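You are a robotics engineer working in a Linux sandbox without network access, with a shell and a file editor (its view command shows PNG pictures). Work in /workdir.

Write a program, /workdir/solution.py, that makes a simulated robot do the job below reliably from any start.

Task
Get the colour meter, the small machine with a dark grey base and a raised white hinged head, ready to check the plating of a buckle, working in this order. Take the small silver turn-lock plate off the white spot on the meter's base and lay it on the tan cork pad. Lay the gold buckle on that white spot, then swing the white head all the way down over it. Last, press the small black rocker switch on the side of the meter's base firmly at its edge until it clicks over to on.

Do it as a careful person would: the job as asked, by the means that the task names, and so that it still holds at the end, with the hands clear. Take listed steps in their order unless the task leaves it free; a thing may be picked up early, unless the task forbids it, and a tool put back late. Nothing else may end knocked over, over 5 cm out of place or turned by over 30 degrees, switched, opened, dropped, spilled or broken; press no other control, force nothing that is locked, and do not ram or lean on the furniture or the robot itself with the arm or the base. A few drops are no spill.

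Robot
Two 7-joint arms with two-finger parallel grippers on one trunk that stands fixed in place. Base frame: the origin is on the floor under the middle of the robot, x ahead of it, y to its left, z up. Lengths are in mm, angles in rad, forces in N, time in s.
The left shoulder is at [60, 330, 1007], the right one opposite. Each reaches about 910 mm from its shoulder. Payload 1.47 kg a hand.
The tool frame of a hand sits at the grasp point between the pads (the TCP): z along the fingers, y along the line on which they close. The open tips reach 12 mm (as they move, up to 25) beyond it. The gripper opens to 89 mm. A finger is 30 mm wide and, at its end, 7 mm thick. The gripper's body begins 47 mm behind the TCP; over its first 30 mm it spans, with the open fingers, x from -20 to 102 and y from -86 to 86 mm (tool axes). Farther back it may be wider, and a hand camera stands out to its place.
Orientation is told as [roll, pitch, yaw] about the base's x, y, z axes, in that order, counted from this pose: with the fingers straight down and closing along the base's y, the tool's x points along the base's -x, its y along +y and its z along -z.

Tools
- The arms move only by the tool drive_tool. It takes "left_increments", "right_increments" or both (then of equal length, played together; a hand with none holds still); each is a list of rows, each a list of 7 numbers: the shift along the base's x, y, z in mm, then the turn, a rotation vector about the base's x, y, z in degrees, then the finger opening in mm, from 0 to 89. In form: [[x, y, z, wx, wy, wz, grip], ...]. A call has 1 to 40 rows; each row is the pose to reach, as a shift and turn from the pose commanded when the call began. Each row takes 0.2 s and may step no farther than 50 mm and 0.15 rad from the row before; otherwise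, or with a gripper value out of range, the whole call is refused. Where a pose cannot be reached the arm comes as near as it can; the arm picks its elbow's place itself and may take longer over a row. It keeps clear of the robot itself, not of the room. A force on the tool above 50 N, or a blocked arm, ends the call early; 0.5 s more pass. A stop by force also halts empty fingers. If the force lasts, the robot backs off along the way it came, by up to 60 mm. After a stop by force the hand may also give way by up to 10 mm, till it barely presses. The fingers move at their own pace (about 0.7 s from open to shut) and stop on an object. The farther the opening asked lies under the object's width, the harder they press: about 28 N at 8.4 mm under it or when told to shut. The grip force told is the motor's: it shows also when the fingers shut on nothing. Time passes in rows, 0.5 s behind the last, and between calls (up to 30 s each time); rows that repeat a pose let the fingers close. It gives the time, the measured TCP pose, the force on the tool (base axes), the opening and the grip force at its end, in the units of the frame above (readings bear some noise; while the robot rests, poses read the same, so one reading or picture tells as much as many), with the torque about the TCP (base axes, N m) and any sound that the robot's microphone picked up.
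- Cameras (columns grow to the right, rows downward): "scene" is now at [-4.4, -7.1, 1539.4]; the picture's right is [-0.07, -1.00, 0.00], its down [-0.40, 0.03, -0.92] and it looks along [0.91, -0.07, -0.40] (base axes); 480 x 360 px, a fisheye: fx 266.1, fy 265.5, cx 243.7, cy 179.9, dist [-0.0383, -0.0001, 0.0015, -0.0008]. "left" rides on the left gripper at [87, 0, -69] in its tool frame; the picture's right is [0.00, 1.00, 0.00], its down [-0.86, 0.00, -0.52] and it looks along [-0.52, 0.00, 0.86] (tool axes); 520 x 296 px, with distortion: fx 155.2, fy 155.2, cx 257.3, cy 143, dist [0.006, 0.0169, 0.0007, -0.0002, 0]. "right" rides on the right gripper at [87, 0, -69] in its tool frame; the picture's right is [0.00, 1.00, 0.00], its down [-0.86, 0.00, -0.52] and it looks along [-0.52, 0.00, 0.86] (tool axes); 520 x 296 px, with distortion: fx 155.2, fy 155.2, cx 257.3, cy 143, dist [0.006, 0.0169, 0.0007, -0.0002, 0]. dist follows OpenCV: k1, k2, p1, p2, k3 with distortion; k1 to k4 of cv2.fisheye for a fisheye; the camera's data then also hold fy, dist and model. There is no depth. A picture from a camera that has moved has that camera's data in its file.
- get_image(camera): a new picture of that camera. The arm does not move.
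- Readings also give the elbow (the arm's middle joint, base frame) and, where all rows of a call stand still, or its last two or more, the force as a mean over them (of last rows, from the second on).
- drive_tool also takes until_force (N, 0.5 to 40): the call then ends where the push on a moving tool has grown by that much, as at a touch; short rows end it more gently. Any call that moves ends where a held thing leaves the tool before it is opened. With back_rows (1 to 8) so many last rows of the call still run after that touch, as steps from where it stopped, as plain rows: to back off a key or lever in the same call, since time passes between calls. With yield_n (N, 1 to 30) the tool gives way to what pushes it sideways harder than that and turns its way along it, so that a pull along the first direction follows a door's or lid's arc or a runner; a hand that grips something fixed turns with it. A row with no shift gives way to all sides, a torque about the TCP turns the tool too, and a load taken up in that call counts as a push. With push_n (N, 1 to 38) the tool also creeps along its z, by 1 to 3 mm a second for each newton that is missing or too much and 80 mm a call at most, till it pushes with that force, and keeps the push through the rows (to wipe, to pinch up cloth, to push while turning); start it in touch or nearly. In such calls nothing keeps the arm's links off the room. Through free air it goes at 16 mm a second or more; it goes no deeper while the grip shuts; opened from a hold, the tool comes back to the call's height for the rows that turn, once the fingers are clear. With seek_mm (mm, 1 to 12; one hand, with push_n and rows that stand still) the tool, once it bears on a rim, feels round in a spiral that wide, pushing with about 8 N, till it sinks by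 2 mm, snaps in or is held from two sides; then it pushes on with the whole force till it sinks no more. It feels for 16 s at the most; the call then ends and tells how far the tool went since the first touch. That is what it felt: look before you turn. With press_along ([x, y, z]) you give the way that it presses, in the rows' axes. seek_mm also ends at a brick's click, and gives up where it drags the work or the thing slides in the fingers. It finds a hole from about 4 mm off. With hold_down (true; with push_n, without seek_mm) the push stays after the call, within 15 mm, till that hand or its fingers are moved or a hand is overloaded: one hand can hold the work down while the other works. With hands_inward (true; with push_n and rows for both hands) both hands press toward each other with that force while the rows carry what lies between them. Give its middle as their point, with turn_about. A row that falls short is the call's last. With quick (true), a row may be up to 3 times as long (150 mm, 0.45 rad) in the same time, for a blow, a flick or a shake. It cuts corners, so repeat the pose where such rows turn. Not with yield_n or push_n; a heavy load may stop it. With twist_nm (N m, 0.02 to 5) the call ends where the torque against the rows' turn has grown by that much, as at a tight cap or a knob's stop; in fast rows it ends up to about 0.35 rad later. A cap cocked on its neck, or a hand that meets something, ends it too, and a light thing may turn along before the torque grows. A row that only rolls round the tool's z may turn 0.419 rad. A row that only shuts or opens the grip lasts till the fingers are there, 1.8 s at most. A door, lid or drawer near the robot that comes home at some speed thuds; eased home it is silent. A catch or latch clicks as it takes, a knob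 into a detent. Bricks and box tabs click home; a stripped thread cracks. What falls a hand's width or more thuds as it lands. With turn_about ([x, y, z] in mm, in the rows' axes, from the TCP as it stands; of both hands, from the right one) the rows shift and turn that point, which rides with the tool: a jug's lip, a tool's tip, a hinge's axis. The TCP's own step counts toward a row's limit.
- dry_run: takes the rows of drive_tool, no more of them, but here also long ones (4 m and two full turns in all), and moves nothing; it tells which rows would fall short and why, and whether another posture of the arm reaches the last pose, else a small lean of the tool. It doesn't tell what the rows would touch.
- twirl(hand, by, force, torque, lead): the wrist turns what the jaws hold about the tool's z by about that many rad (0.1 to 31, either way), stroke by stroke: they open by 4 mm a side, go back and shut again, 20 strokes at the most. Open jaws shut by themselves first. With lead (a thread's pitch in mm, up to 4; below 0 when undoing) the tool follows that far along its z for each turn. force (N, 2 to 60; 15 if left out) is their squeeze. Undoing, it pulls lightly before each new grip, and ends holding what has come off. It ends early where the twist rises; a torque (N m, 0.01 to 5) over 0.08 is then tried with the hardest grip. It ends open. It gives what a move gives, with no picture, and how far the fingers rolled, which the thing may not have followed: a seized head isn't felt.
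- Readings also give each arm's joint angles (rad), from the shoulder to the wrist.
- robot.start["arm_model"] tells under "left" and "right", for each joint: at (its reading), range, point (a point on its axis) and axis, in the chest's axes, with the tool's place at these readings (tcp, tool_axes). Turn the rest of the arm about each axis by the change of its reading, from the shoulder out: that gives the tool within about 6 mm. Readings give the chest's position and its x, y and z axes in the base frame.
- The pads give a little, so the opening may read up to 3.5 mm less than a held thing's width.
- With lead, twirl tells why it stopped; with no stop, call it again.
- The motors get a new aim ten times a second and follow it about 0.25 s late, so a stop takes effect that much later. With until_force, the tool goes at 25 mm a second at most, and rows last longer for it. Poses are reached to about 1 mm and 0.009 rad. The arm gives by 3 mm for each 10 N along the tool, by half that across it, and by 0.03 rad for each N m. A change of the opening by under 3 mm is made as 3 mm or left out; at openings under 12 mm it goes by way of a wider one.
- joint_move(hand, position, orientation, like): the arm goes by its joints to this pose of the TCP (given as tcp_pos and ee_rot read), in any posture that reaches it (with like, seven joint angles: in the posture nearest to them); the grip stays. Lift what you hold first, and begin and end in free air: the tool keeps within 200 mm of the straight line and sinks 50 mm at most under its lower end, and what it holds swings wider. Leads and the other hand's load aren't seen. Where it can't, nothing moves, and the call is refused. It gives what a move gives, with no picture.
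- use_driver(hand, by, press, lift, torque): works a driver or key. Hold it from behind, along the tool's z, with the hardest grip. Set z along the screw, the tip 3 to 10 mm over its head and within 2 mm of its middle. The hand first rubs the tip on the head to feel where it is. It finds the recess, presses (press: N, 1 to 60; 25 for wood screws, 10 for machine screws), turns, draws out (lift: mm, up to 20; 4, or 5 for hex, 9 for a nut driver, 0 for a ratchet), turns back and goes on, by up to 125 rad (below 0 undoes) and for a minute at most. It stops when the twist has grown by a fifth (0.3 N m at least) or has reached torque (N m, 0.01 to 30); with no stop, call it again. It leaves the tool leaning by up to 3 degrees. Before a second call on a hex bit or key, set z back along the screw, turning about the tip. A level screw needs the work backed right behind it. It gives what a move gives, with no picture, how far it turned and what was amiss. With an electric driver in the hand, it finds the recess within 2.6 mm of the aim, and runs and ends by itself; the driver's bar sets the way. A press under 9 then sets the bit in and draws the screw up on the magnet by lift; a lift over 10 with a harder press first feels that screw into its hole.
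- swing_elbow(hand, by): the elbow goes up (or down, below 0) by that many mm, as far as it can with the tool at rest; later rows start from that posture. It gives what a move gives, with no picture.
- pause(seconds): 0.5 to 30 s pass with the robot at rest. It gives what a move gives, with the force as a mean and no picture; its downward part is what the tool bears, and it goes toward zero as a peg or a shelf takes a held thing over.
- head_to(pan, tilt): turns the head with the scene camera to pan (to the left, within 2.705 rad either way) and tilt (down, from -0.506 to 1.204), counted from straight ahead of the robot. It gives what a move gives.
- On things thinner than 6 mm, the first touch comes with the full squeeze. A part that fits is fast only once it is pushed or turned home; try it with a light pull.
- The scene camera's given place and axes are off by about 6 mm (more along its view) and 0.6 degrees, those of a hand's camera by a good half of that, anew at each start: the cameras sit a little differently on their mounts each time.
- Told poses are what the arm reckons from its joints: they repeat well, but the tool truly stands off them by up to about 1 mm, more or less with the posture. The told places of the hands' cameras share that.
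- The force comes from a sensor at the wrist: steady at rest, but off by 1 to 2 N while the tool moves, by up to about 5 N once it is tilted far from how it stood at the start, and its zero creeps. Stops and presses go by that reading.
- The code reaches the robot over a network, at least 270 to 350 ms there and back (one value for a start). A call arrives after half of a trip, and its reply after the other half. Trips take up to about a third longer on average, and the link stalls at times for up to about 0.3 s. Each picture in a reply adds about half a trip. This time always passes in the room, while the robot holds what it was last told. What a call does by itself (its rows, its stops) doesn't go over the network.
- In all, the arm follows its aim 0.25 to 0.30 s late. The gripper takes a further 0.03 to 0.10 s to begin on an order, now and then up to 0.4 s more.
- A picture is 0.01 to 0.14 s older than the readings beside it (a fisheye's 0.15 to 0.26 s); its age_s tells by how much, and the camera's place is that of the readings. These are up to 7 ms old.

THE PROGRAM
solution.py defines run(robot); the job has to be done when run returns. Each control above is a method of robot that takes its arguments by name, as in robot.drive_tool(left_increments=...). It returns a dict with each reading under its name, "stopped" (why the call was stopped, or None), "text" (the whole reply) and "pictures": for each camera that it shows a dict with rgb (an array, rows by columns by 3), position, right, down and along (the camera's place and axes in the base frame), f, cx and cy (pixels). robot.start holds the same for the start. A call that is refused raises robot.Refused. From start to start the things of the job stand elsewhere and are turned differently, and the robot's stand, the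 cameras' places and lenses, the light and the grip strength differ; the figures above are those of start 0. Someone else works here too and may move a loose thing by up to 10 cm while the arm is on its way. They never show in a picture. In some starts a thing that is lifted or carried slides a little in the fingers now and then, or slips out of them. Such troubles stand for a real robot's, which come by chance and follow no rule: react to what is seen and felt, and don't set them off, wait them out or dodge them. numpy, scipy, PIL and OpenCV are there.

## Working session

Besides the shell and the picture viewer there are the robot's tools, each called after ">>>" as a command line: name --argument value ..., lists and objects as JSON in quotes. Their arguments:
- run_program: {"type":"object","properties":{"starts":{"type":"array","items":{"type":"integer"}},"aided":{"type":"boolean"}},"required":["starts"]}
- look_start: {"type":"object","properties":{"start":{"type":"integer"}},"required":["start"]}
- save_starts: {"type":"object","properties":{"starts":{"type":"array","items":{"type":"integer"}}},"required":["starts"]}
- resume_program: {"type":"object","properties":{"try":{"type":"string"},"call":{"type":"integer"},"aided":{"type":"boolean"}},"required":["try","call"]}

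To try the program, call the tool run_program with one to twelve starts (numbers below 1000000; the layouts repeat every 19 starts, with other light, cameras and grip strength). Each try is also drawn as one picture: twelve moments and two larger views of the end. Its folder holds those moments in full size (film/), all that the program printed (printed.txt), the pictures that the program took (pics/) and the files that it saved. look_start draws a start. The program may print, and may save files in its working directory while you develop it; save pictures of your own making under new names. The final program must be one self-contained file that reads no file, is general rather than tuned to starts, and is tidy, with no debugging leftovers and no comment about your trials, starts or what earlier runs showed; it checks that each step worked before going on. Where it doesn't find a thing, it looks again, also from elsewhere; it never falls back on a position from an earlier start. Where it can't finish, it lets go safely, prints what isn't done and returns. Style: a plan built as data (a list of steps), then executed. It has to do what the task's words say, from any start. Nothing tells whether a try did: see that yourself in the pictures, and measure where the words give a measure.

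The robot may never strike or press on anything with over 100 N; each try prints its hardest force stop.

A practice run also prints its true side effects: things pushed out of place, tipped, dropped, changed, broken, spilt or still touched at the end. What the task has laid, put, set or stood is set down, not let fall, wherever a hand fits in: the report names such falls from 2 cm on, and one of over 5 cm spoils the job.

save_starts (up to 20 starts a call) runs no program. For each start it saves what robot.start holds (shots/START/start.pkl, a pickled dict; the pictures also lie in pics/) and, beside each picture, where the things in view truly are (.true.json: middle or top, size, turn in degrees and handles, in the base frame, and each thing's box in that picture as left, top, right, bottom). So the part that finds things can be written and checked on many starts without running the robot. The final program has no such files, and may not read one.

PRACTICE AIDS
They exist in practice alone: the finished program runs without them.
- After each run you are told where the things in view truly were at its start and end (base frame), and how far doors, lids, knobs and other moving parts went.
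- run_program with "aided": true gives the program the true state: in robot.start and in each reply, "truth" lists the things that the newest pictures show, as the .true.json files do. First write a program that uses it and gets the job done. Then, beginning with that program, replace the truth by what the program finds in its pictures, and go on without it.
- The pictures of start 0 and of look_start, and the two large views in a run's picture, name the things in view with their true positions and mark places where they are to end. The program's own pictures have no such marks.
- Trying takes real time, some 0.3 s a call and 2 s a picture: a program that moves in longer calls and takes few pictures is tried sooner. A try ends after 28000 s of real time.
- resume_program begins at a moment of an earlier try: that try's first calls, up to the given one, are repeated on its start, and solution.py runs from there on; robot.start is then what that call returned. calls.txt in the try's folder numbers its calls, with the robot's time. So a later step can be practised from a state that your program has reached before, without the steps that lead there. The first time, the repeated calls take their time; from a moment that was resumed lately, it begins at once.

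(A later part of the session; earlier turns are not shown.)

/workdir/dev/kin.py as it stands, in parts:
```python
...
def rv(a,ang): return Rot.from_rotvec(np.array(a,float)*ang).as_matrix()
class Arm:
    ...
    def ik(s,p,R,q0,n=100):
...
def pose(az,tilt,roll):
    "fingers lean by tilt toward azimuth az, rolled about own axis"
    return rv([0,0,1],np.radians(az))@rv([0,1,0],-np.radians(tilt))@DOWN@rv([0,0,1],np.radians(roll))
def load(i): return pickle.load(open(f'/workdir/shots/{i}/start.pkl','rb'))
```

View /workdir/pics/z.png

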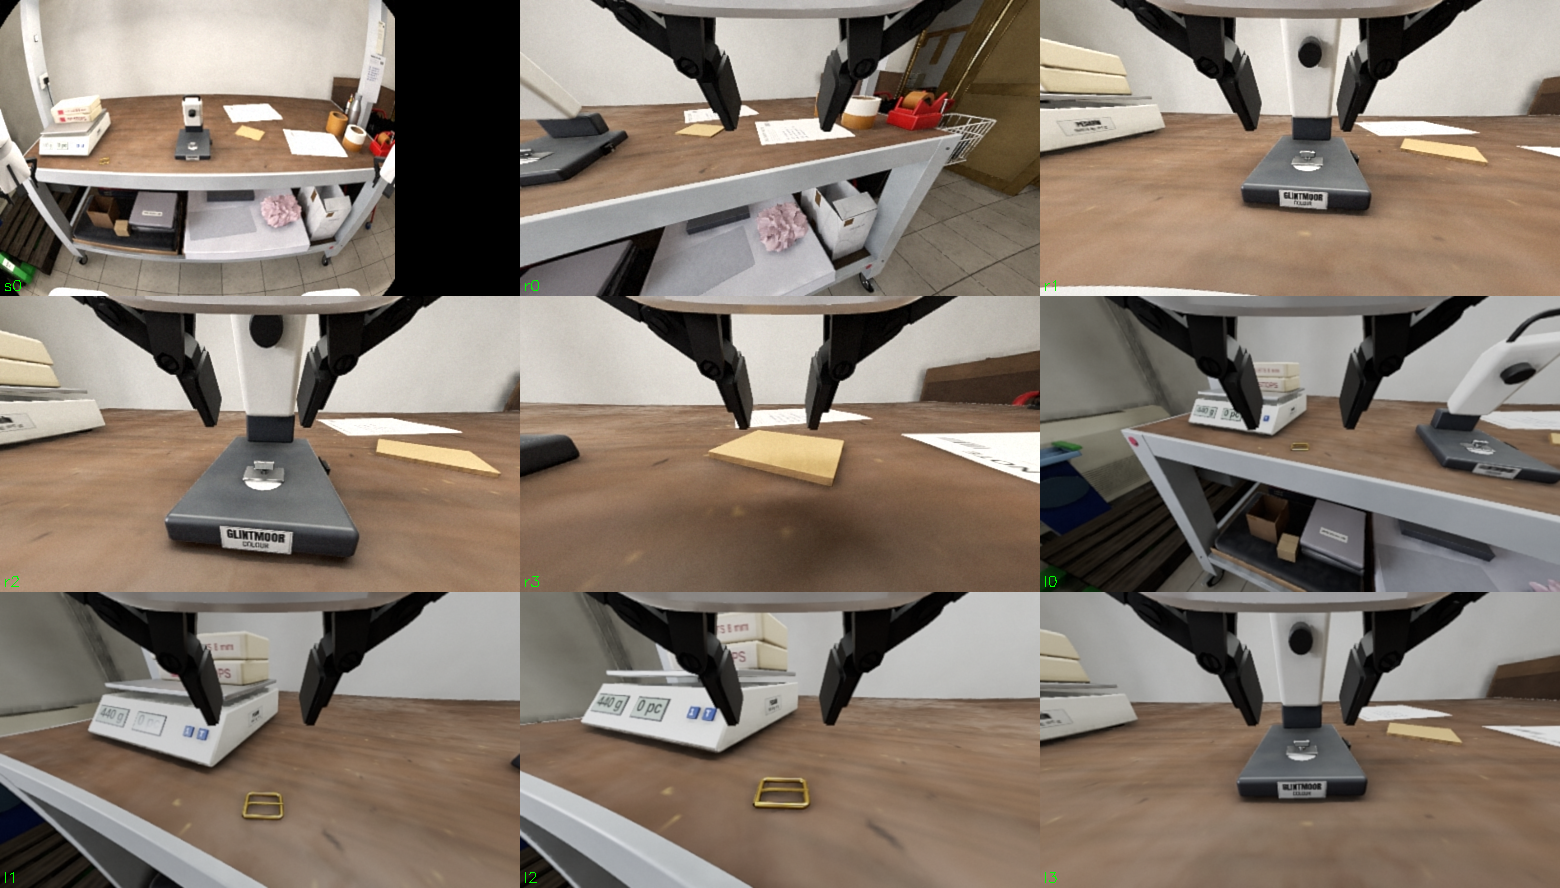

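```bash
cd /workdir/dev; cat > geo.py <<'EOF'
import numpy as np
from kin import *
from functools import lru_cache
def shell(lo,hi,step=8):
    g=[np.linspace(a,b,int(np.ceil((b-a)/step))+1) for a,b in zip(lo,hi)]
    P=np.stack(np.meshgrid(*g,indexing='ij'),-1).reshape(-1,3)
    return P[(np.isclose(P,lo)|np.isclose(P,hi)).any(1)]
def swing(w): return np.arccos((35.5-(88.8-w)/2)/55)
def tip(w): return 12+55*(np.sin(swing(w))-np.sin(swing(88.8)))
@lru_cache(None)
def gripper(w):
    t=tip(w); a=swing(w)-np.radians(26.8); ky,kz=35+55.5*np.cos(a),-91+55.5*np.sin(a)
    f=np.vstack([shell([-15,w/2,t-14],[15,w/2+7,t],5),shell([-15,w/2,t-50],[15,w/2+13,t-14])])
    k=np.vstack([np.linspace([x,w/2+13,t-42],[x,ky,kz+4],7) for x in(-9,9)]+[np.linspace([x,ky,kz-4],[x,45,-90],7) for x in(-7,7)])
    body=shell([-1,-1,0],[1,1,1],.09); body=np.c_[body[:,0]*(25+11*body[:,2]),body[:,1]*(53-11*body[:,2]),-47-103*body[:,2]]
    an=np.linspace(0,2*np.pi,24,endpoint=False)
    wr=np.array([[40*np.cos(x),40*np.sin(x),z] for x in an for z in range(-290,-149,14)])
    box=shell([-56,-20,-112],[-30,20,-85])
    c=shell([-12.5,-12.5,-25],[12.5,12.5,0])@rv([0,1,0],-.546).T+[87,0,-69]
    st=np.linspace([36,0,-125],[88,0,-92],8)
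    m=np.array([1,-1,1])
    F=np.vstack([f,f*m]); O=np.vstack([k,k*m,body,wr,box,c,st])
    return F,O
def bx(P,lo,hi):
    d=np.maximum(np.array(lo)-P,P-np.array(hi)); return np.linalg.norm(np.maximum(d,0),axis=1)+np.minimum(d.max(1),0)
def sdf(P,ang=64.5):
    a=np.radians(ang); Q=P-[105,0,55]; Q=np.c_[-Q[:,0]*np.cos(a)+Q[:,2]*np.sin(a),Q[:,1],Q[:,0]*np.sin(a)+Q[:,2]*np.cos(a)]
    return np.min([P[:,2]+25,bx(P,[-65,-70,-25],[145,70,0]),bx(P,[107,-38,0],[145,38,50]),bx(Q,[10,-37,-26],[148,37,25]),bx(Q,[92,-13,-51],[118,13,-26]),bx(Q,[145,-32,-18],[184,32,-10])],0)
def clear(p,R,w):
    F,O=gripper(w); return min(sdf(F@R.T+p+[0,0,6]).min()+4, sdf(O@R.T+p).min())
def seat(R,w,pt):
    c=np.array([[x,y,tip(w)] for x in(-15,15) for y in(-w/2-7,w/2+7)])@R.T
    low=c[c[:,2]<c[:,2].min()+.5].mean(0); return np.array(pt)-low
if __name__=='__main__':
    print([round(tip(w),1) for w in (88.8,70,55,45,37,20,0)],[len(x) for x in gripper(56)])
    a=Arm(load(0),'right'); S=np.array([735,100,1025.])
    def reach(p,R):
        return any(a.ik(S+p,R,[.45,.8,.4,.9,-.7,1,j],60)[1]<1 for j in(-2.4,-.8,1,2.4))
    for mode in ['grip','drag']:
      print(mode)
      for x in [90,80,70,60,45,30,15,-30]:
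        s=''
        for y in [50,30,10,-10,-30,-50]:
            C=[]
            if mode=='grip':
                for az in range(-30,31,10):
                    for t in (25,30,34,38,41):
                        R=pose(az,t,0); p=seat(R,56,[x-4,y,0]); C.append((clear(p,R,56),az,t,0,p,R))
            else:
                for az in range(-20,61,10):
                    for t in (40,50,55,60,65,70):
                        for r in (-90,-60,-45,45,60,90,120,-120):
                            R=pose(az,t,r); p=seat(R,0,[x,y,17]); C.append((clear(p,R,0),az,t,r,p,R))
            C.sort(key=lambda c:-c[0])
            c=next((c for c in C[:40] if reach(c[4],c[5])),None)
            s+='%20s'%('-' if c is None else '%.0f(%d,%d,%d)'%c[:4])
        print(x,s)
EOF
time python3 geo.py
```

```text
[np.float64(12.0), np.float64(18.4), np.float64(21.8), np.float64(23.3), np.float64(24.1), np.float64(25.0), np.float64(24.3)] [304, 2704]
grip
90                    -                   -                   -                   -                   -                   -
80                    -                   -                   -                   -                   -          4(30,41,0)
70                    -                   -                   -                   -         -4(30,41,0)          4(30,41,0)
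60                    -                   -                   -        -10(20,41,0)          2(20,41,0)         10(30,41,0)
45                    -                   -         -9(30,41,0)         -5(30,41,0)          8(30,41,0)          10(0,41,0)
30                    -         -3(20,41,0)          1(10,41,0)          4(10,41,0)         10(20,41,0)        10(-10,38,0)
15          10(20,41,0)         10(10,41,0)          10(0,41,0)          10(0,38,0)        10(-10,41,0)        10(-20,41,0)
-30           10(0,38,0)        10(-10,41,0)        10(-10,38,0)        10(-20,38,0)        10(-20,34,0)        10(-30,38,0)
drag
90          0(10,70,45)        -1(10,70,60)        -1(10,70,60)        -1(10,70,60)        6(50,65,-90)      17(50,70,-120)
80           4(0,70,45)         1(0,65,-90)         1(0,65,-90)        3(50,70,-45)       10(60,70,-90)      21(50,70,-120)
70         6(20,65,120)         6(0,65,-60)         5(0,60,-90)        6(20,65,-45)       11(60,60,-60)       23(60,65,-90)
60        11(10,60,120)          8(0,65,45)        8(30,65,-45)       11(20,65,-45)       17(50,60,-45)        26(50,60,90)
45          18(0,60,45)         16(0,60,45)       13(-10,60,45)       16(30,60,-45)       22(60,60,-45)       27(60,55,-60)
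30          25(0,55,45)         24(0,55,45)        18(30,60,45)        19(60,60,60)        27(50,60,60)        27(30,50,60)
15          27(0,50,60)         27(0,50,45)        25(40,55,45)        26(50,60,45)        27(40,55,60)      27(-10,50,-60)
-30      27(-20,65,-120)     27(-20,65,-120)     27(-20,65,-120)       27(-20,40,60)      27(-20,40,-60)      27(-20,40,-60)
real	1m45.851s
user	1m44.877s
sys	0m0.166s
```

```bash
cd /workdir; ls; ls dev runs; wc -l dev/*.py; cat dev/lib.py dev/kin.py dev/cam.py dev/geo.py
```

```text
dev
pics
runs
shots
solution.py
start0
dev:
cam.py
ex1.py
ex2.py
ex3.py
ex4.py
ex5.py
ex6.py
ex7.py
geo.py
kin.py
lib.py
mont.py

runs:
002_start1
003_start1
004_start1
005_start0
006_start0
007_start7
008_start7
009_start7
010_start19
010_start20
010_start21
010_start22
010_start23
010_start24
010_start25
010_start26
010_start27
010_start28
   28 dev/cam.py
   25 dev/ex1.py
   28 dev/ex2.py
   16 dev/ex3.py
   59 dev/ex4.py
   32 dev/ex5.py
   20 dev/ex6.py
   28 dev/ex7.py
   57 dev/geo.py
   33 dev/kin.py
   35 dev/lib.py
   10 dev/mont.py
  371 total
import numpy as np, pickle
from scipy.spatial.transform import Rotation as Rot
DOWN=np.diag([-1.,1,-1])
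def rv(a,ang): return Rot.from_rotvec(np.array(a,float)*ang).as_matrix()
def pose(az,tilt,roll=0):
    return rv([0,0,1],np.radians(az))@rv([0,1,0],-np.radians(tilt))@DOWN@rv([0,0,1],np.radians(roll))
def rpy(R): return Rot.from_matrix(R@DOWN).as_euler('xyz').tolist()
def mat(r): return Rot.from_euler('xyz',r).as_matrix()@DOWN
class H:
    def __init__(s,robot):
        s.r=robot; s.last=robot.start; s.g={'left':88,'right':88}; s.n=0
    def truth(s):
        t=s.last.get('truth') or []
        return {x['name']:x for x in t}
    def p(s,h): return np.array(s.last[h+'_tcp_pos'])
    def R(s,h): return mat(s.last[h+'_ee_rot'])
    def rep(s,h,tag=''):
        l=s.last
        print(tag,h,'t',l['time'],l[h+'_tcp_pos'],l[h+'_ee_rot'],'F',l[h+'_ft_force'],'w',l[h+'_width'],l[h+'_gripper_force'],'q',l[h+'_joint angles'],'stop',l['stopped'],l.get('sound',''))
    def jm(s,h,p,R,like=None):
        kw={} if like is None else {'like':list(like)}
        try:
            s.last=s.r.joint_move(hand=h,position=list(map(float,p)),orientation=rpy(R),**kw); s.rep(h,'jm'); return True
        except s.r.Refused as e:
            print('refused',e); return False
    def go(s,h,p,R=None,g=None,step=30,**kw):
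        if g is not None: s.g[h]=g
        d=np.array(p)-s.p(h); w=np.zeros(3) if R is None else Rot.from_matrix(R@s.R(h).T).as_rotvec()
        n=int(max(1,np.ceil(np.linalg.norm(d)/step),np.ceil(np.linalg.norm(w)/.12)))
        rows=[[*(d*k/n),*np.degrees(w*k/n),s.g[h]] for k in range(1,n+1)]
        s.last=s.r.drive_tool(**{h+'_increments':np.array(rows).tolist()},**kw); s.rep(h,'go')
    def shot(s,c,tag):
        r=s.r.get_image(camera=c); pic=r['pictures'][c]
        pickle.dump({'pic':pic,'state':{k:v for k,v in s.last.items() if k!='pictures'},'truth':r.get('truth')},open(f'{tag}.pkl','wb'))
        return pic
import numpy as np, pickle
from scipy.spatial.transform import Rotation as Rot
from scipy.optimize import least_squares
DOWN=np.diag([-1.,1,-1])
def rv(a,ang): return Rot.from_rotvec(np.array(a,float)*ang).as_matrix()
class Arm:
    def __init__(s,start,side):
        m=start['arm_model'][side]
        s.at=np.array(m['at']); s.rng=np.array(m['range']); s.pt=np.array(m['point']); s.ax=np.array(m['axis']); s.ax/=np.linalg.norm(s.ax,axis=1)[:,None]
        s.tcp=np.array(m['tcp']); s.R=np.array(m['tool_axes']).T
        s.c=np.array(start['chest position'])
    def fk(s,q,full=False):
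        R=np.eye(3); t=np.zeros(3); P=[];A=[]
        for i in range(7):
            P.append(R@s.pt[i]+t+s.c); A.append(R@s.ax[i])
            Ri=rv(s.ax[i],q[i]-s.at[i]); t=t+R@(s.pt[i]-Ri@s.pt[i]); R=R@Ri
        p=R@s.tcp+t+s.c; Rt=R@s.R
        return (p,Rt,np.array(P),np.array(A)) if full else (p,Rt)
    def ik(s,p,R,q0,n=100):
        q=np.array(q0,float)
        for _ in range(n):
            pp,RR,P,A=s.fk(q,True)
            e=np.r_[(p-pp)/300,Rot.from_matrix(R@RR.T).as_rotvec()]
            if np.linalg.norm(e)<1e-4: break
            J=np.vstack([np.cross(A,pp-P).T/300,A.T])
            d=J.T@np.linalg.solve(J@J.T+1e-3*np.eye(6),e)
            d*=min(1,0.3/np.abs(d).max())
            q=np.clip(q+d,s.rng[:,0]+.03,s.rng[:,1]-.03)
        return q,np.linalg.norm(e[:3])*300,np.linalg.norm(e[3:])
def pose(az,tilt,roll):
    "fingers lean by tilt toward azimuth az, rolled about own axis"
    return rv([0,0,1],np.radians(az))@rv([0,1,0],-np.radians(tilt))@DOWN@rv([0,0,1],np.radians(roll))
def load(i): return pickle.load(open(f'/workdir/shots/{i}/start.pkl','rb'))
import numpy as np, cv2, pickle, json
def axes(p): return np.array([p['right'],p['down'],p['along']],float)
def project(p,X):
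    X=np.asarray(X,float); c=(X-np.array(p['position']))@axes(p).T
    x,y,z=c[...,0],c[...,1],c[...,2]; k=p['dist']
    if p['model']=='fisheye':
        r=np.hypot(x,y)+1e-9; t=np.arctan2(r,z); t2=t*t
        s=t*(1+t2*(k[0]+t2*(k[1]+t2*(k[2]+t2*k[3]))))/r; u,v=x*s,y*s
    else:
        z=np.maximum(z,1e-3); x=x/z;y=y/z; r2=x*x+y*y; s=1+r2*(k[0]+r2*(k[1]+r2*k[4]))
        u=x*s+2*k[2]*x*y+k[3]*(r2+2*x*x); v=y*s+k[2]*(r2+2*y*y)+2*k[3]*x*y
    return np.stack([p['f']*u+p['cx'],p['fy']*v+p['cy']],-1)
def plane(p,o,a,b,ra,rb,res):
    A,B=np.meshgrid(np.arange(ra[0],ra[1],res*np.sign(ra[1]-ra[0])),np.arange(rb[0],rb[1],res*np.sign(rb[1]-rb[0])))
    X=np.array(o)+A[...,None]*np.array(a)+B[...,None]*np.array(b)
    uv=project(p,X).astype(np.float32)
    return cv2.remap(np.ascontiguousarray(p['rgb'][...,::-1]),uv[...,0],uv[...,1],cv2.INTER_CUBIC)
def grid(im,ra,rb,res,st=20):
    im=im.copy()
    for v in range(-1000,1001,st):
        i=int(round((v-ra[0])/res*np.sign(ra[1]-ra[0])))
        if 0<=i<im.shape[1]:
            im[::3,i]=(0,255,0) if v else (0,0,255); cv2.putText(im,str(v),(i+1,10),0,.33,(255,0,255),1)
        i=int(round((v-rb[0])/res*np.sign(rb[1]-rb[0])))
        if 0<=i<im.shape[0]:
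            im[i,::3]=(0,255,0) if v else (0,0,255); cv2.putText(im,str(v),(0,i-1),0,.33,(255,0,255),1)
    return im
def L(f): return pickle.load(open(f,'rb'))
import numpy as np
from kin import *
from functools import lru_cache
def shell(lo,hi,step=8):
    g=[np.linspace(a,b,int(np.ceil((b-a)/step))+1) for a,b in zip(lo,hi)]
    P=np.stack(np.meshgrid(*g,indexing='ij'),-1).reshape(-1,3)
    return P[(np.isclose(P,lo)|np.isclose(P,hi)).any(1)]
def swing(w): return np.arccos((35.5-(88.8-w)/2)/55)
def tip(w): return 12+55*(np.sin(swing(w))-np.sin(swing(88.8)))
@lru_cache(None)
def gripper(w):
    t=tip(w); a=swing(w)-np.radians(26.8); ky,kz=35+55.5*np.cos(a),-91+55.5*np.sin(a)
    f=np.vstack([shell([-15,w/2,t-14],[15,w/2+7,t],5),shell([-15,w/2,t-50],[15,w/2+13,t-14])])
    k=np.vstack([np.linspace([x,w/2+13,t-42],[x,ky,kz+4],7) for x in(-9,9)]+[np.linspace([x,ky,kz-4],[x,45,-90],7) for x in(-7,7)])
    body=shell([-1,-1,0],[1,1,1],.09); body=np.c_[body[:,0]*(25+11*body[:,2]),body[:,1]*(53-11*body[:,2]),-47-103*body[:,2]]
    an=np.linspace(0,2*np.pi,24,endpoint=False)
    wr=np.array([[40*np.cos(x),40*np.sin(x),z] for x in an for z in range(-290,-149,14)])
    box=shell([-56,-20,-112],[-30,20,-85])
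    c=shell([-12.5,-12.5,-25],[12.5,12.5,0])@rv([0,1,0],-.546).T+[87,0,-69]
    st=np.linspace([36,0,-125],[88,0,-92],8)
    m=np.array([1,-1,1])
    F=np.vstack([f,f*m]); O=np.vstack([k,k*m,body,wr,box,c,st])
    return F,O
def bx(P,lo,hi):
    d=np.maximum(np.array(lo)-P,P-np.array(hi)); return np.linalg.norm(np.maximum(d,0),axis=1)+np.minimum(d.max(1),0)
def sdf(P,ang=64.5):
    a=np.radians(ang); Q=P-[105,0,55]; Q=np.c_[-Q[:,0]*np.cos(a)+Q[:,2]*np.sin(a),Q[:,1],Q[:,0]*np.sin(a)+Q[:,2]*np.cos(a)]
    return np.min([P[:,2]+25,bx(P,[-65,-70,-25],[145,70,0]),bx(P,[107,-38,0],[145,38,50]),bx(Q,[10,-37,-26],[148,37,25]),bx(Q,[92,-13,-51],[118,13,-26]),bx(Q,[145,-32,-18],[184,32,-10])],0)
def clear(p,R,w):
    F,O=gripper(w); return min(sdf(F@R.T+p+[0,0,6]).min()+4, sdf(O@R.T+p).min())
def seat(R,w,pt):
    c=np.array([[x,y,tip(w)] for x in(-15,15) for y in(-w/2-7,w/2+7)])@R.T
    low=c[c[:,2]<c[:,2].min()+.5].mean(0); return np.array(pt)-low
if __name__=='__main__':
    print([round(tip(w),1) for w in (88.8,70,55,45,37,20,0)],[len(x) for x in gripper(56)])
    a=Arm(load(0),'right'); S=np.array([735,100,1025.])
    def reach(p,R):
        return any(a.ik(S+p,R,[.45,.8,.4,.9,-.7,1,j],60)[1]<1 for j in(-2.4,-.8,1,2.4))
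    for mode in ['grip','drag']:
      print(mode)
      for x in [90,80,70,60,45,30,15,-30]:
        s=''
        for y in [50,30,10,-10,-30,-50]:
            C=[]
            if mode=='grip':
                for az in range(-30,31,10):
                    for t in (25,30,34,38,41):
                        R=pose(az,t,0); p=seat(R,56,[x-4,y,0]); C.append((clear(p,R,56),az,t,0,p,R))
            else:
                for az in range(-20,61,10):
                    for t in (40,50,55,60,65,70):
                        for r in (-90,-60,-45,45,60,90,120,-120):
                            R=pose(az,t,r); p=seat(R,0,[x,y,17]); C.append((clear(p,R,0),az,t,r,p,R))
            C.sort(key=lambda c:-c[0])
            c=next((c for c in C[:40] if reach(c[4],c[5])),None)
            s+='%20s'%('-' if c is None else '%.0f(%d,%d,%d)'%c[:4])
        print(x,s)
```

```bash
cd /workdir; cat dev/ex7.py; cat dev/mont.py; ls runs/010_start19 runs/010_start19/*/ | head -80
```

```text
def run(robot):
    H.rep=lambda *a:None
    h=H(robot); T=h.truth()
    h.last=robot.head_to(pan=0,tilt=0.6)
    like=[-0.2,-0.75,-0.2,2.07,-0.25,1.67,-2.5]
    h.jm('left',[280,500,1180],pose(60,10),like)
    h.jm('right',[280,-500,1180],pose(-60,10),like)
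    h.shot('scene','s0')
    T={t['name']:t for t in pickle.load(open('s0.pkl','rb'))['truth']}
    S=np.array(T['colour meter stage']['top']); B=np.array(T['buckle']['centre']); P=np.array(T['cork pad']['centre'])
    h.go('right',[430,-330,1170],pose(-20,30),g=60); h.shot('right','r0')
    h.go('right',S+[-90,0,90],pose(5,37)); h.shot('right','r1')
    h.go('right',S+[-35,0,85]); h.shot('right','r2')
    h.go('right',S+[-70,-130,60],g=42)
    az=np.degrees(np.arctan2(P[1]+330,P[0]-60))-15; u=np.array([np.cos(np.radians(az)),np.sin(np.radians(az)),0])
    h.go('right',P-50*u+[0,0,59],pose(az,37)); h.shot('right','r3')
    h.go('right',[430,-330,1170],pose(-20,30))
    h.go('left',[430,330,1170],pose(20,30),g=60); h.shot('left','l0')
    az=np.degrees(np.arctan2(B[1]-330,B[0]-60))+15; u=np.array([np.cos(np.radians(az)),np.sin(np.radians(az)),0])
    h.go('left',B-20*u+[0,0,130],pose(az,30)); h.shot('left','l1')
    h.go('left',B+[0,0,85],pose(az,35)); h.shot('left','l2')
    h.go('left',S+[-100,130,110],pose(0,35))
    h.go('left',S+[-90,0,90]); h.shot('left','l3')
    h.go('left',S+[-50,0,45],g=40); h.shot('left','l4')
    for k in ['s0','r0','r1','r2','r3','l0','l1','l2','l3','l4']:
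        T={t['name']:t for t in pickle.load(open(k+'.pkl','rb'))['truth']}
        for n,x in (('buckle',B),('cork pad',P)):
            if n in T and np.linalg.norm(T[n]['centre']-x)>3: print(k,n,'moved',T[n]['centre']-x)
import sys,cv2,numpy as np,pickle
run=sys.argv[1]; o=[]
for n in sys.argv[2:]:
    if n.endswith('.png'): im=cv2.imread(f'{run}/pics/{n}')
    else: im=pickle.load(open(f'{run}/{n}.pkl','rb'))['pic']['rgb'][...,::-1]
    if im.shape[0]==296: im=im[::-1,::-1]
    else: im=cv2.resize(im,(395,296))
    t=np.zeros((296,520,3),np.uint8); t[:,:im.shape[1]]=im; cv2.putText(t,n,(3,290),0,.5,(0,255,0),1); o.append(t)
while len(o)%3: o.append(o[0]*0)
cv2.imwrite('/workdir/pics/z.png',np.vstack([np.hstack(o[i:i+3]) for i in range(0,len(o),3)]))
runs/010_start19:
calls.txt
film
film.png
l0.pkl
l1.pkl
l2.pkl
l3.pkl
l4.pkl
pics
printed.txt
r0.pkl
r1.pkl
r2.pkl
r3.pkl
s0.pkl
solution.py

runs/010_start19/film/:
00_0s.png
01_6s.png
02_6s.png
03_7s.png
04_14s.png
05_14s.png
06_21s.png
07_21s.png
08_28s.png
09_36s.png
10_36s.png
11_40s.png

runs/010_start19/pics/:
000_left.json
000_left.png
000_right.json
000_right.png
000_scene.json
000_scene.png
005_scene.json
005_scene.png
007_right.json
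007_right.png
010_right.json
010_right.png
012_right.json
012_right.png
016_right.json
016_right.png
020_left.json
020_left.png
022_left.json
022_left.png
024_left.json
024_left.png
028_left.json
028_left.png
030_left.json
030_left.png
```

```bash
cd /workdir; cat dev/ex4.py dev/ex5.py dev/ex6.py; python -c "
import pickle
d=pickle.load(open('runs/010_start19/l4.pkl','rb'))
for t in d['truth']: print(t)
"; python dev/mont.py runs/010_start19 s0 r0 r1 r2 r3 l0 l1 l2 l4
```

```text
def snd(h): 
    for l in h.last['text'].split('\n'):
        if not any(l.startswith(k) for k in ('left_','right_','time','chest','head pan','left j','right j')): print('   >>',l)
def run(robot):
    h=H(robot); T=h.truth()
    S=np.array(T['colour meter stage']['top']); B=np.array(T['buckle']['centre']); P=np.array(T['cork pad']['centre']); by=T['buckle']['yaw']
    h.last=robot.head_to(pan=0,tilt=0.6)
    like=[-0.9,0.1,0.4,1.4,0,1.6,-2.8]
    h.jm('left',[280,500,1180],pose(60,10),like)
    h.jm('right',[280,-500,1180],pose(-60,10),like)
    h.shot('scene','s0')
    r=robot.dry_run(right_increments=[[300,300,0,0,0,30,88],[700,300,0,0,0,30,88]]); print(r)
    h.go('right',[450,-250,1150],pose(-10,37))
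    h.go('right',S+[-60,0,70],pose(8,37),g=60); h.shot('right','p0')
    h.go('right',S+[-40,0,50]); h.go('right',S+[-1,0,36]); h.shot('right','p1'); h.shot('scene','s1')
    h.go('right',S+[-1,0,18],step=2,until_force=3)
    h.go('right',h.p('right')+[0,0,1],g=0); h.go('right',h.p('right'),g=0); h.shot('right','p2')
    h.go('right',h.p('right')+[-10,0,12]); h.shot('right','p3'); print(h.r.get_image(camera='right')['truth'][0])
    z=h.p('right')[2]
    h.go('right',[S[0]-40,S[1]-130,z]); h.go('right',[P[0],P[1],z],pose(0,37)); h.shot('right','p4')
    h.go('right',[P[0],P[1],1025],step=2,until_force=3)
    h.go('right',h.p('right')+[0,0,1],g=60); h.go('right',h.p('right')+[-10,0,60]); h.shot('right','p5')
    h.go('right',[450,-330,1150],pose(-20,30))
    az=(by+20)%90-20; w=37 if round((az-by)/90)%2==0 else 45
    print('az',az,w)
    h.go('left',[450,330,1150],pose(20,30),g=w+16)
    h.go('left',B+[0,0,100],pose(az,35)); h.shot('left','b0')
    h.go('left',B+[0,0,32]); h.go('left',B+[0,0,15],step=2,until_force=3); h.shot('left','b1')
    h.go('left',h.p('left')+[0,0,.5],g=0); h.go('left',h.p('left'),g=0); h.shot('left','b2')
    h.go('left',h.p('left')+[0,0,38]); h.shot('left','b3')
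    z=h.p('left')[2]
    h.go('left',[S[0]-40,S[1]+130,z],pose(0,35)); h.go('left',[S[0]-40,S[1],z]); h.shot('left','b4');  h.go('left',[S[0],S[1],z]); h.shot('scene','s2')
    h.go('left',S+[0,0,15],step=2,until_force=3)
    h.go('left',h.p('left')+[0,0,.5],g=w+16); h.go('left',h.p('left')+[-15,0,15]); h.go('left',S+[-90,0,90]); h.shot('left','b5')
    # head
    piv=S+[105,0,55]
    bar=lambda a: piv+180*np.array([-np.cos(np.radians(a-4.5)),0,np.sin(np.radians(a-4.5))])
    R=pose(0,55,90); 
    h.go('left',S+[-120,0,200],pose(0,55),g=35)
    h.go('left',bar(64.5)-70*R[:,2],R); h.shot('left','h0')
    h.go('left',bar(64.5)-12*R[:,2],R,until_force=5); h.shot('left','h1'); h.shot('scene','s3')
    h.go('left',h.p('left'),g=14)
    for a in [58,50,40,30,20,10,5,2,0,-2]:
        h.go('left',bar(a)-12*R[:,2],R,step=4,until_force=15); snd(h)
        print([ (t['name'],t['now']) for t in h.last.get('truth',[]) if 'now' in t])
        if a in (30,0): h.shot('left','h%d'%a)
    h.go('left',h.p('left'),g=35); h.go('left',h.p('left')-60*R[:,2]); h.shot('left','h3'); h.shot('scene','s4')
    h.go('left',[450,330,1200],pose(20,30))
    R=pose(45,45,-90)
    tips=np.array([[x,y,24.2] for x in(-15,15) for y in (-7,7)])@R.T; c=tips[np.argmax(tips[:,1])]; print(c, R)
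    W=S+[45,-78,-6]
    h.go('right',W-c+[-30,-60,80],R,g=0); h.shot('right','w0')
    h.go('right',W-c+[0,-12,0]); h.shot('right','w1')
    for f in [3,8,14,3]:
        h.go('right',W-c+[0,10,0],step=2,until_force=f); snd(h)
        print([ (t['name'],t['now']) for t in h.r.get_image(camera='right').get('truth',[]) if 'now' in t])
        h.go('right',W-c+[0,-12,0])
    h.shot('right','w2')
    h.go('right',W-c+[-30,-60,80]); h.shot('right','w3')
def snd(h): 
    for l in h.last['text'].split('\n'):
        if not any(l.startswith(k) for k in ('left_','right_','time','chest','head pan','left j','right j')): print('   >>',l)
def tr(h): print([ (t['name'],t.get('now'),t['centre']) for t in h.r.get_image(camera='left').get('truth',[]) if t['name'] in('colour meter head','buckle','colour meter switch','colour meter')])
def run(robot):
    h=H(robot); T=h.truth()
    h.last=robot.pause(seconds=.5)
    S=np.array([735,100,1025.])
    piv=S+[105,0,55]
    bar=lambda a: piv+180*np.array([-np.cos(np.radians(a-4.5)),0,np.sin(np.radians(a-4.5))])
    R=pose(0,55,-90); 
    h.go('left',S+[-120,0,200],pose(0,55),g=35)
    h.go('left',bar(64.5)-70*R[:,2],R); h.shot('left','h0')
    h.go('left',bar(64.5)-12*R[:,2],R,until_force=5); h.shot('left','h1'); h.shot('scene','s3')
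    h.go('left',h.p('left'),g=14); tr(h)
    for a in [60,56,50,40,30,20,10,5,2,0,-2]:
        h.go('left',bar(a)-12*R[:,2],R,step=4,until_force=15); snd(h); print(a); tr(h)
        if a in (30,0): h.shot('left','h%d'%a)
    h.go('left',h.p('left'),g=35); h.go('left',h.p('left')-60*R[:,2]); h.shot('left','h3'); h.shot('scene','s4'); tr(h)
    h.go('left',[450,330,1200],pose(20,30))
    R=pose(45,45,-90)
    tips=np.array([[x,y,24.2] for x in(-15,15) for y in (-7,7)])@R.T; c=tips[np.argmax(tips[:,1])]; print(c, R)
    W=S+[45,-78,-6]
    h.go('right',W-c+[-60,-100,100],pose(20,45,0),g=0)
    h.go('right',W-c+[-30,-60,80],R,g=0); h.shot('right','w0')
    h.go('right',W-c+[0,-12,0]); h.shot('right','w1')
    for f in [3,8,14,3]:
        h.go('right',W-c+[0,10,0],step=2,until_force=f); snd(h)
        print([ (t['name'],t['now']) for t in h.r.get_image(camera='right').get('truth',[]) if 'now' in t])
        h.go('right',W-c+[0,-12,0])
    h.shot('right','w2')
    h.go('right',W-c+[-30,-60,80]); h.shot('right','w3')
def snd(h): 
    print('   keys',[k for k in h.last if not k.startswith(('left','right_'))][2:], [k for k in h.last if k.startswith('right_')][8:], h.last['right_moment'])
    for l in h.last['text'].split('\n'):
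        if not any(l.startswith(k) for k in ('left_','right_','time','chest','head pan','left j','right j','stopped in')): print('   >>',l)
def tr(h): print([ (t['name'],t.get('now'),t['centre']) for t in h.r.get_image(camera='right').get('truth',[]) if t['name'] in('colour meter head','buckle','colour meter switch','colour meter')])
def run(robot):
    h=H(robot); T=h.truth()
    h.last=robot.pause(seconds=.5)
    S=np.array([735,100,1025.])
    R=pose(45,45,90)
    tips=np.array([[x,y,24.2] for x in(-15,15) for y in (-7,7)])@R.T; c=tips[np.argmax(tips[:,1])]; print(c)
    W=S+[45,-78,-6]
    h.go('right',W-c+[-60,-100,100],pose(20,45,60),g=0)
    h.go('right',W-c+[-10,-50,60],R,g=0); h.shot('right','w0')
    h.go('right',W-c+[0,-12,0]); h.shot('right','w1')
    for i,f in enumerate([1.5,1.5,2.5,4,6,12,1.5,1.5,20]):
        h.go('right',W-c+[0,15,0],step=1,until_force=f); snd(h); tr(h)
        h.go('right',W-c+[0,-6,0]); snd(h)
    h.go('right',W-c+[0,-12,0]); h.shot('right','w2')
    h.go('right',W-c+[-10,-50,60]); h.shot('right','w3')
{'name': 'turn-lock plate', 'centre': [803.0, 31.0, 1033.0], 'size': [42.0, 28.0, 17.0], 'yaw': -103.0, 'tilt': 0, 'foot_top_z': [1025.0, 1042.0]}
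{'name': 'cork pad', 'centre': [872.0, -211.0, 1004.0], 'size': [120.0, 90.0, 8.0], 'yaw': 59.0, 'tilt': 0, 'foot_top_z': [1000.0, 1008.0]}
{'name': 'buckle', 'centre': [657.0, 418.0, 1002.0], 'size': [45.0, 37.0, 5.0], 'yaw': -70.0, 'tilt': 0, 'foot_top_z': [1000.0, 1005.0]}
{'name': 'colour meter stage', 'top': [735.0, 50.0, 1025.0], 'size': [100.0, 120.0], 'yaw': 180.0}
{'name': 'colour meter head', 'centre': [801.0, 50.0, 1148.0], 'handles': [[750.0, 50.0, 1236.0]], 'moves': 'turns', 'axis': [0.0, 1.0, 0.0], 'pivot': [840.0, 50.0, 1080.0], 'now': 64.5, 'shut_open': [0.0, 65.0]}
{'name': 'colour meter', 'centre': [775.0, 50.0, 1037.0], 'size': [140.0, 210.0, 75.0], 'yaw': -90.0, 'tilt': 0, 'foot_top_z': [1000.0, 1075.0]}
```

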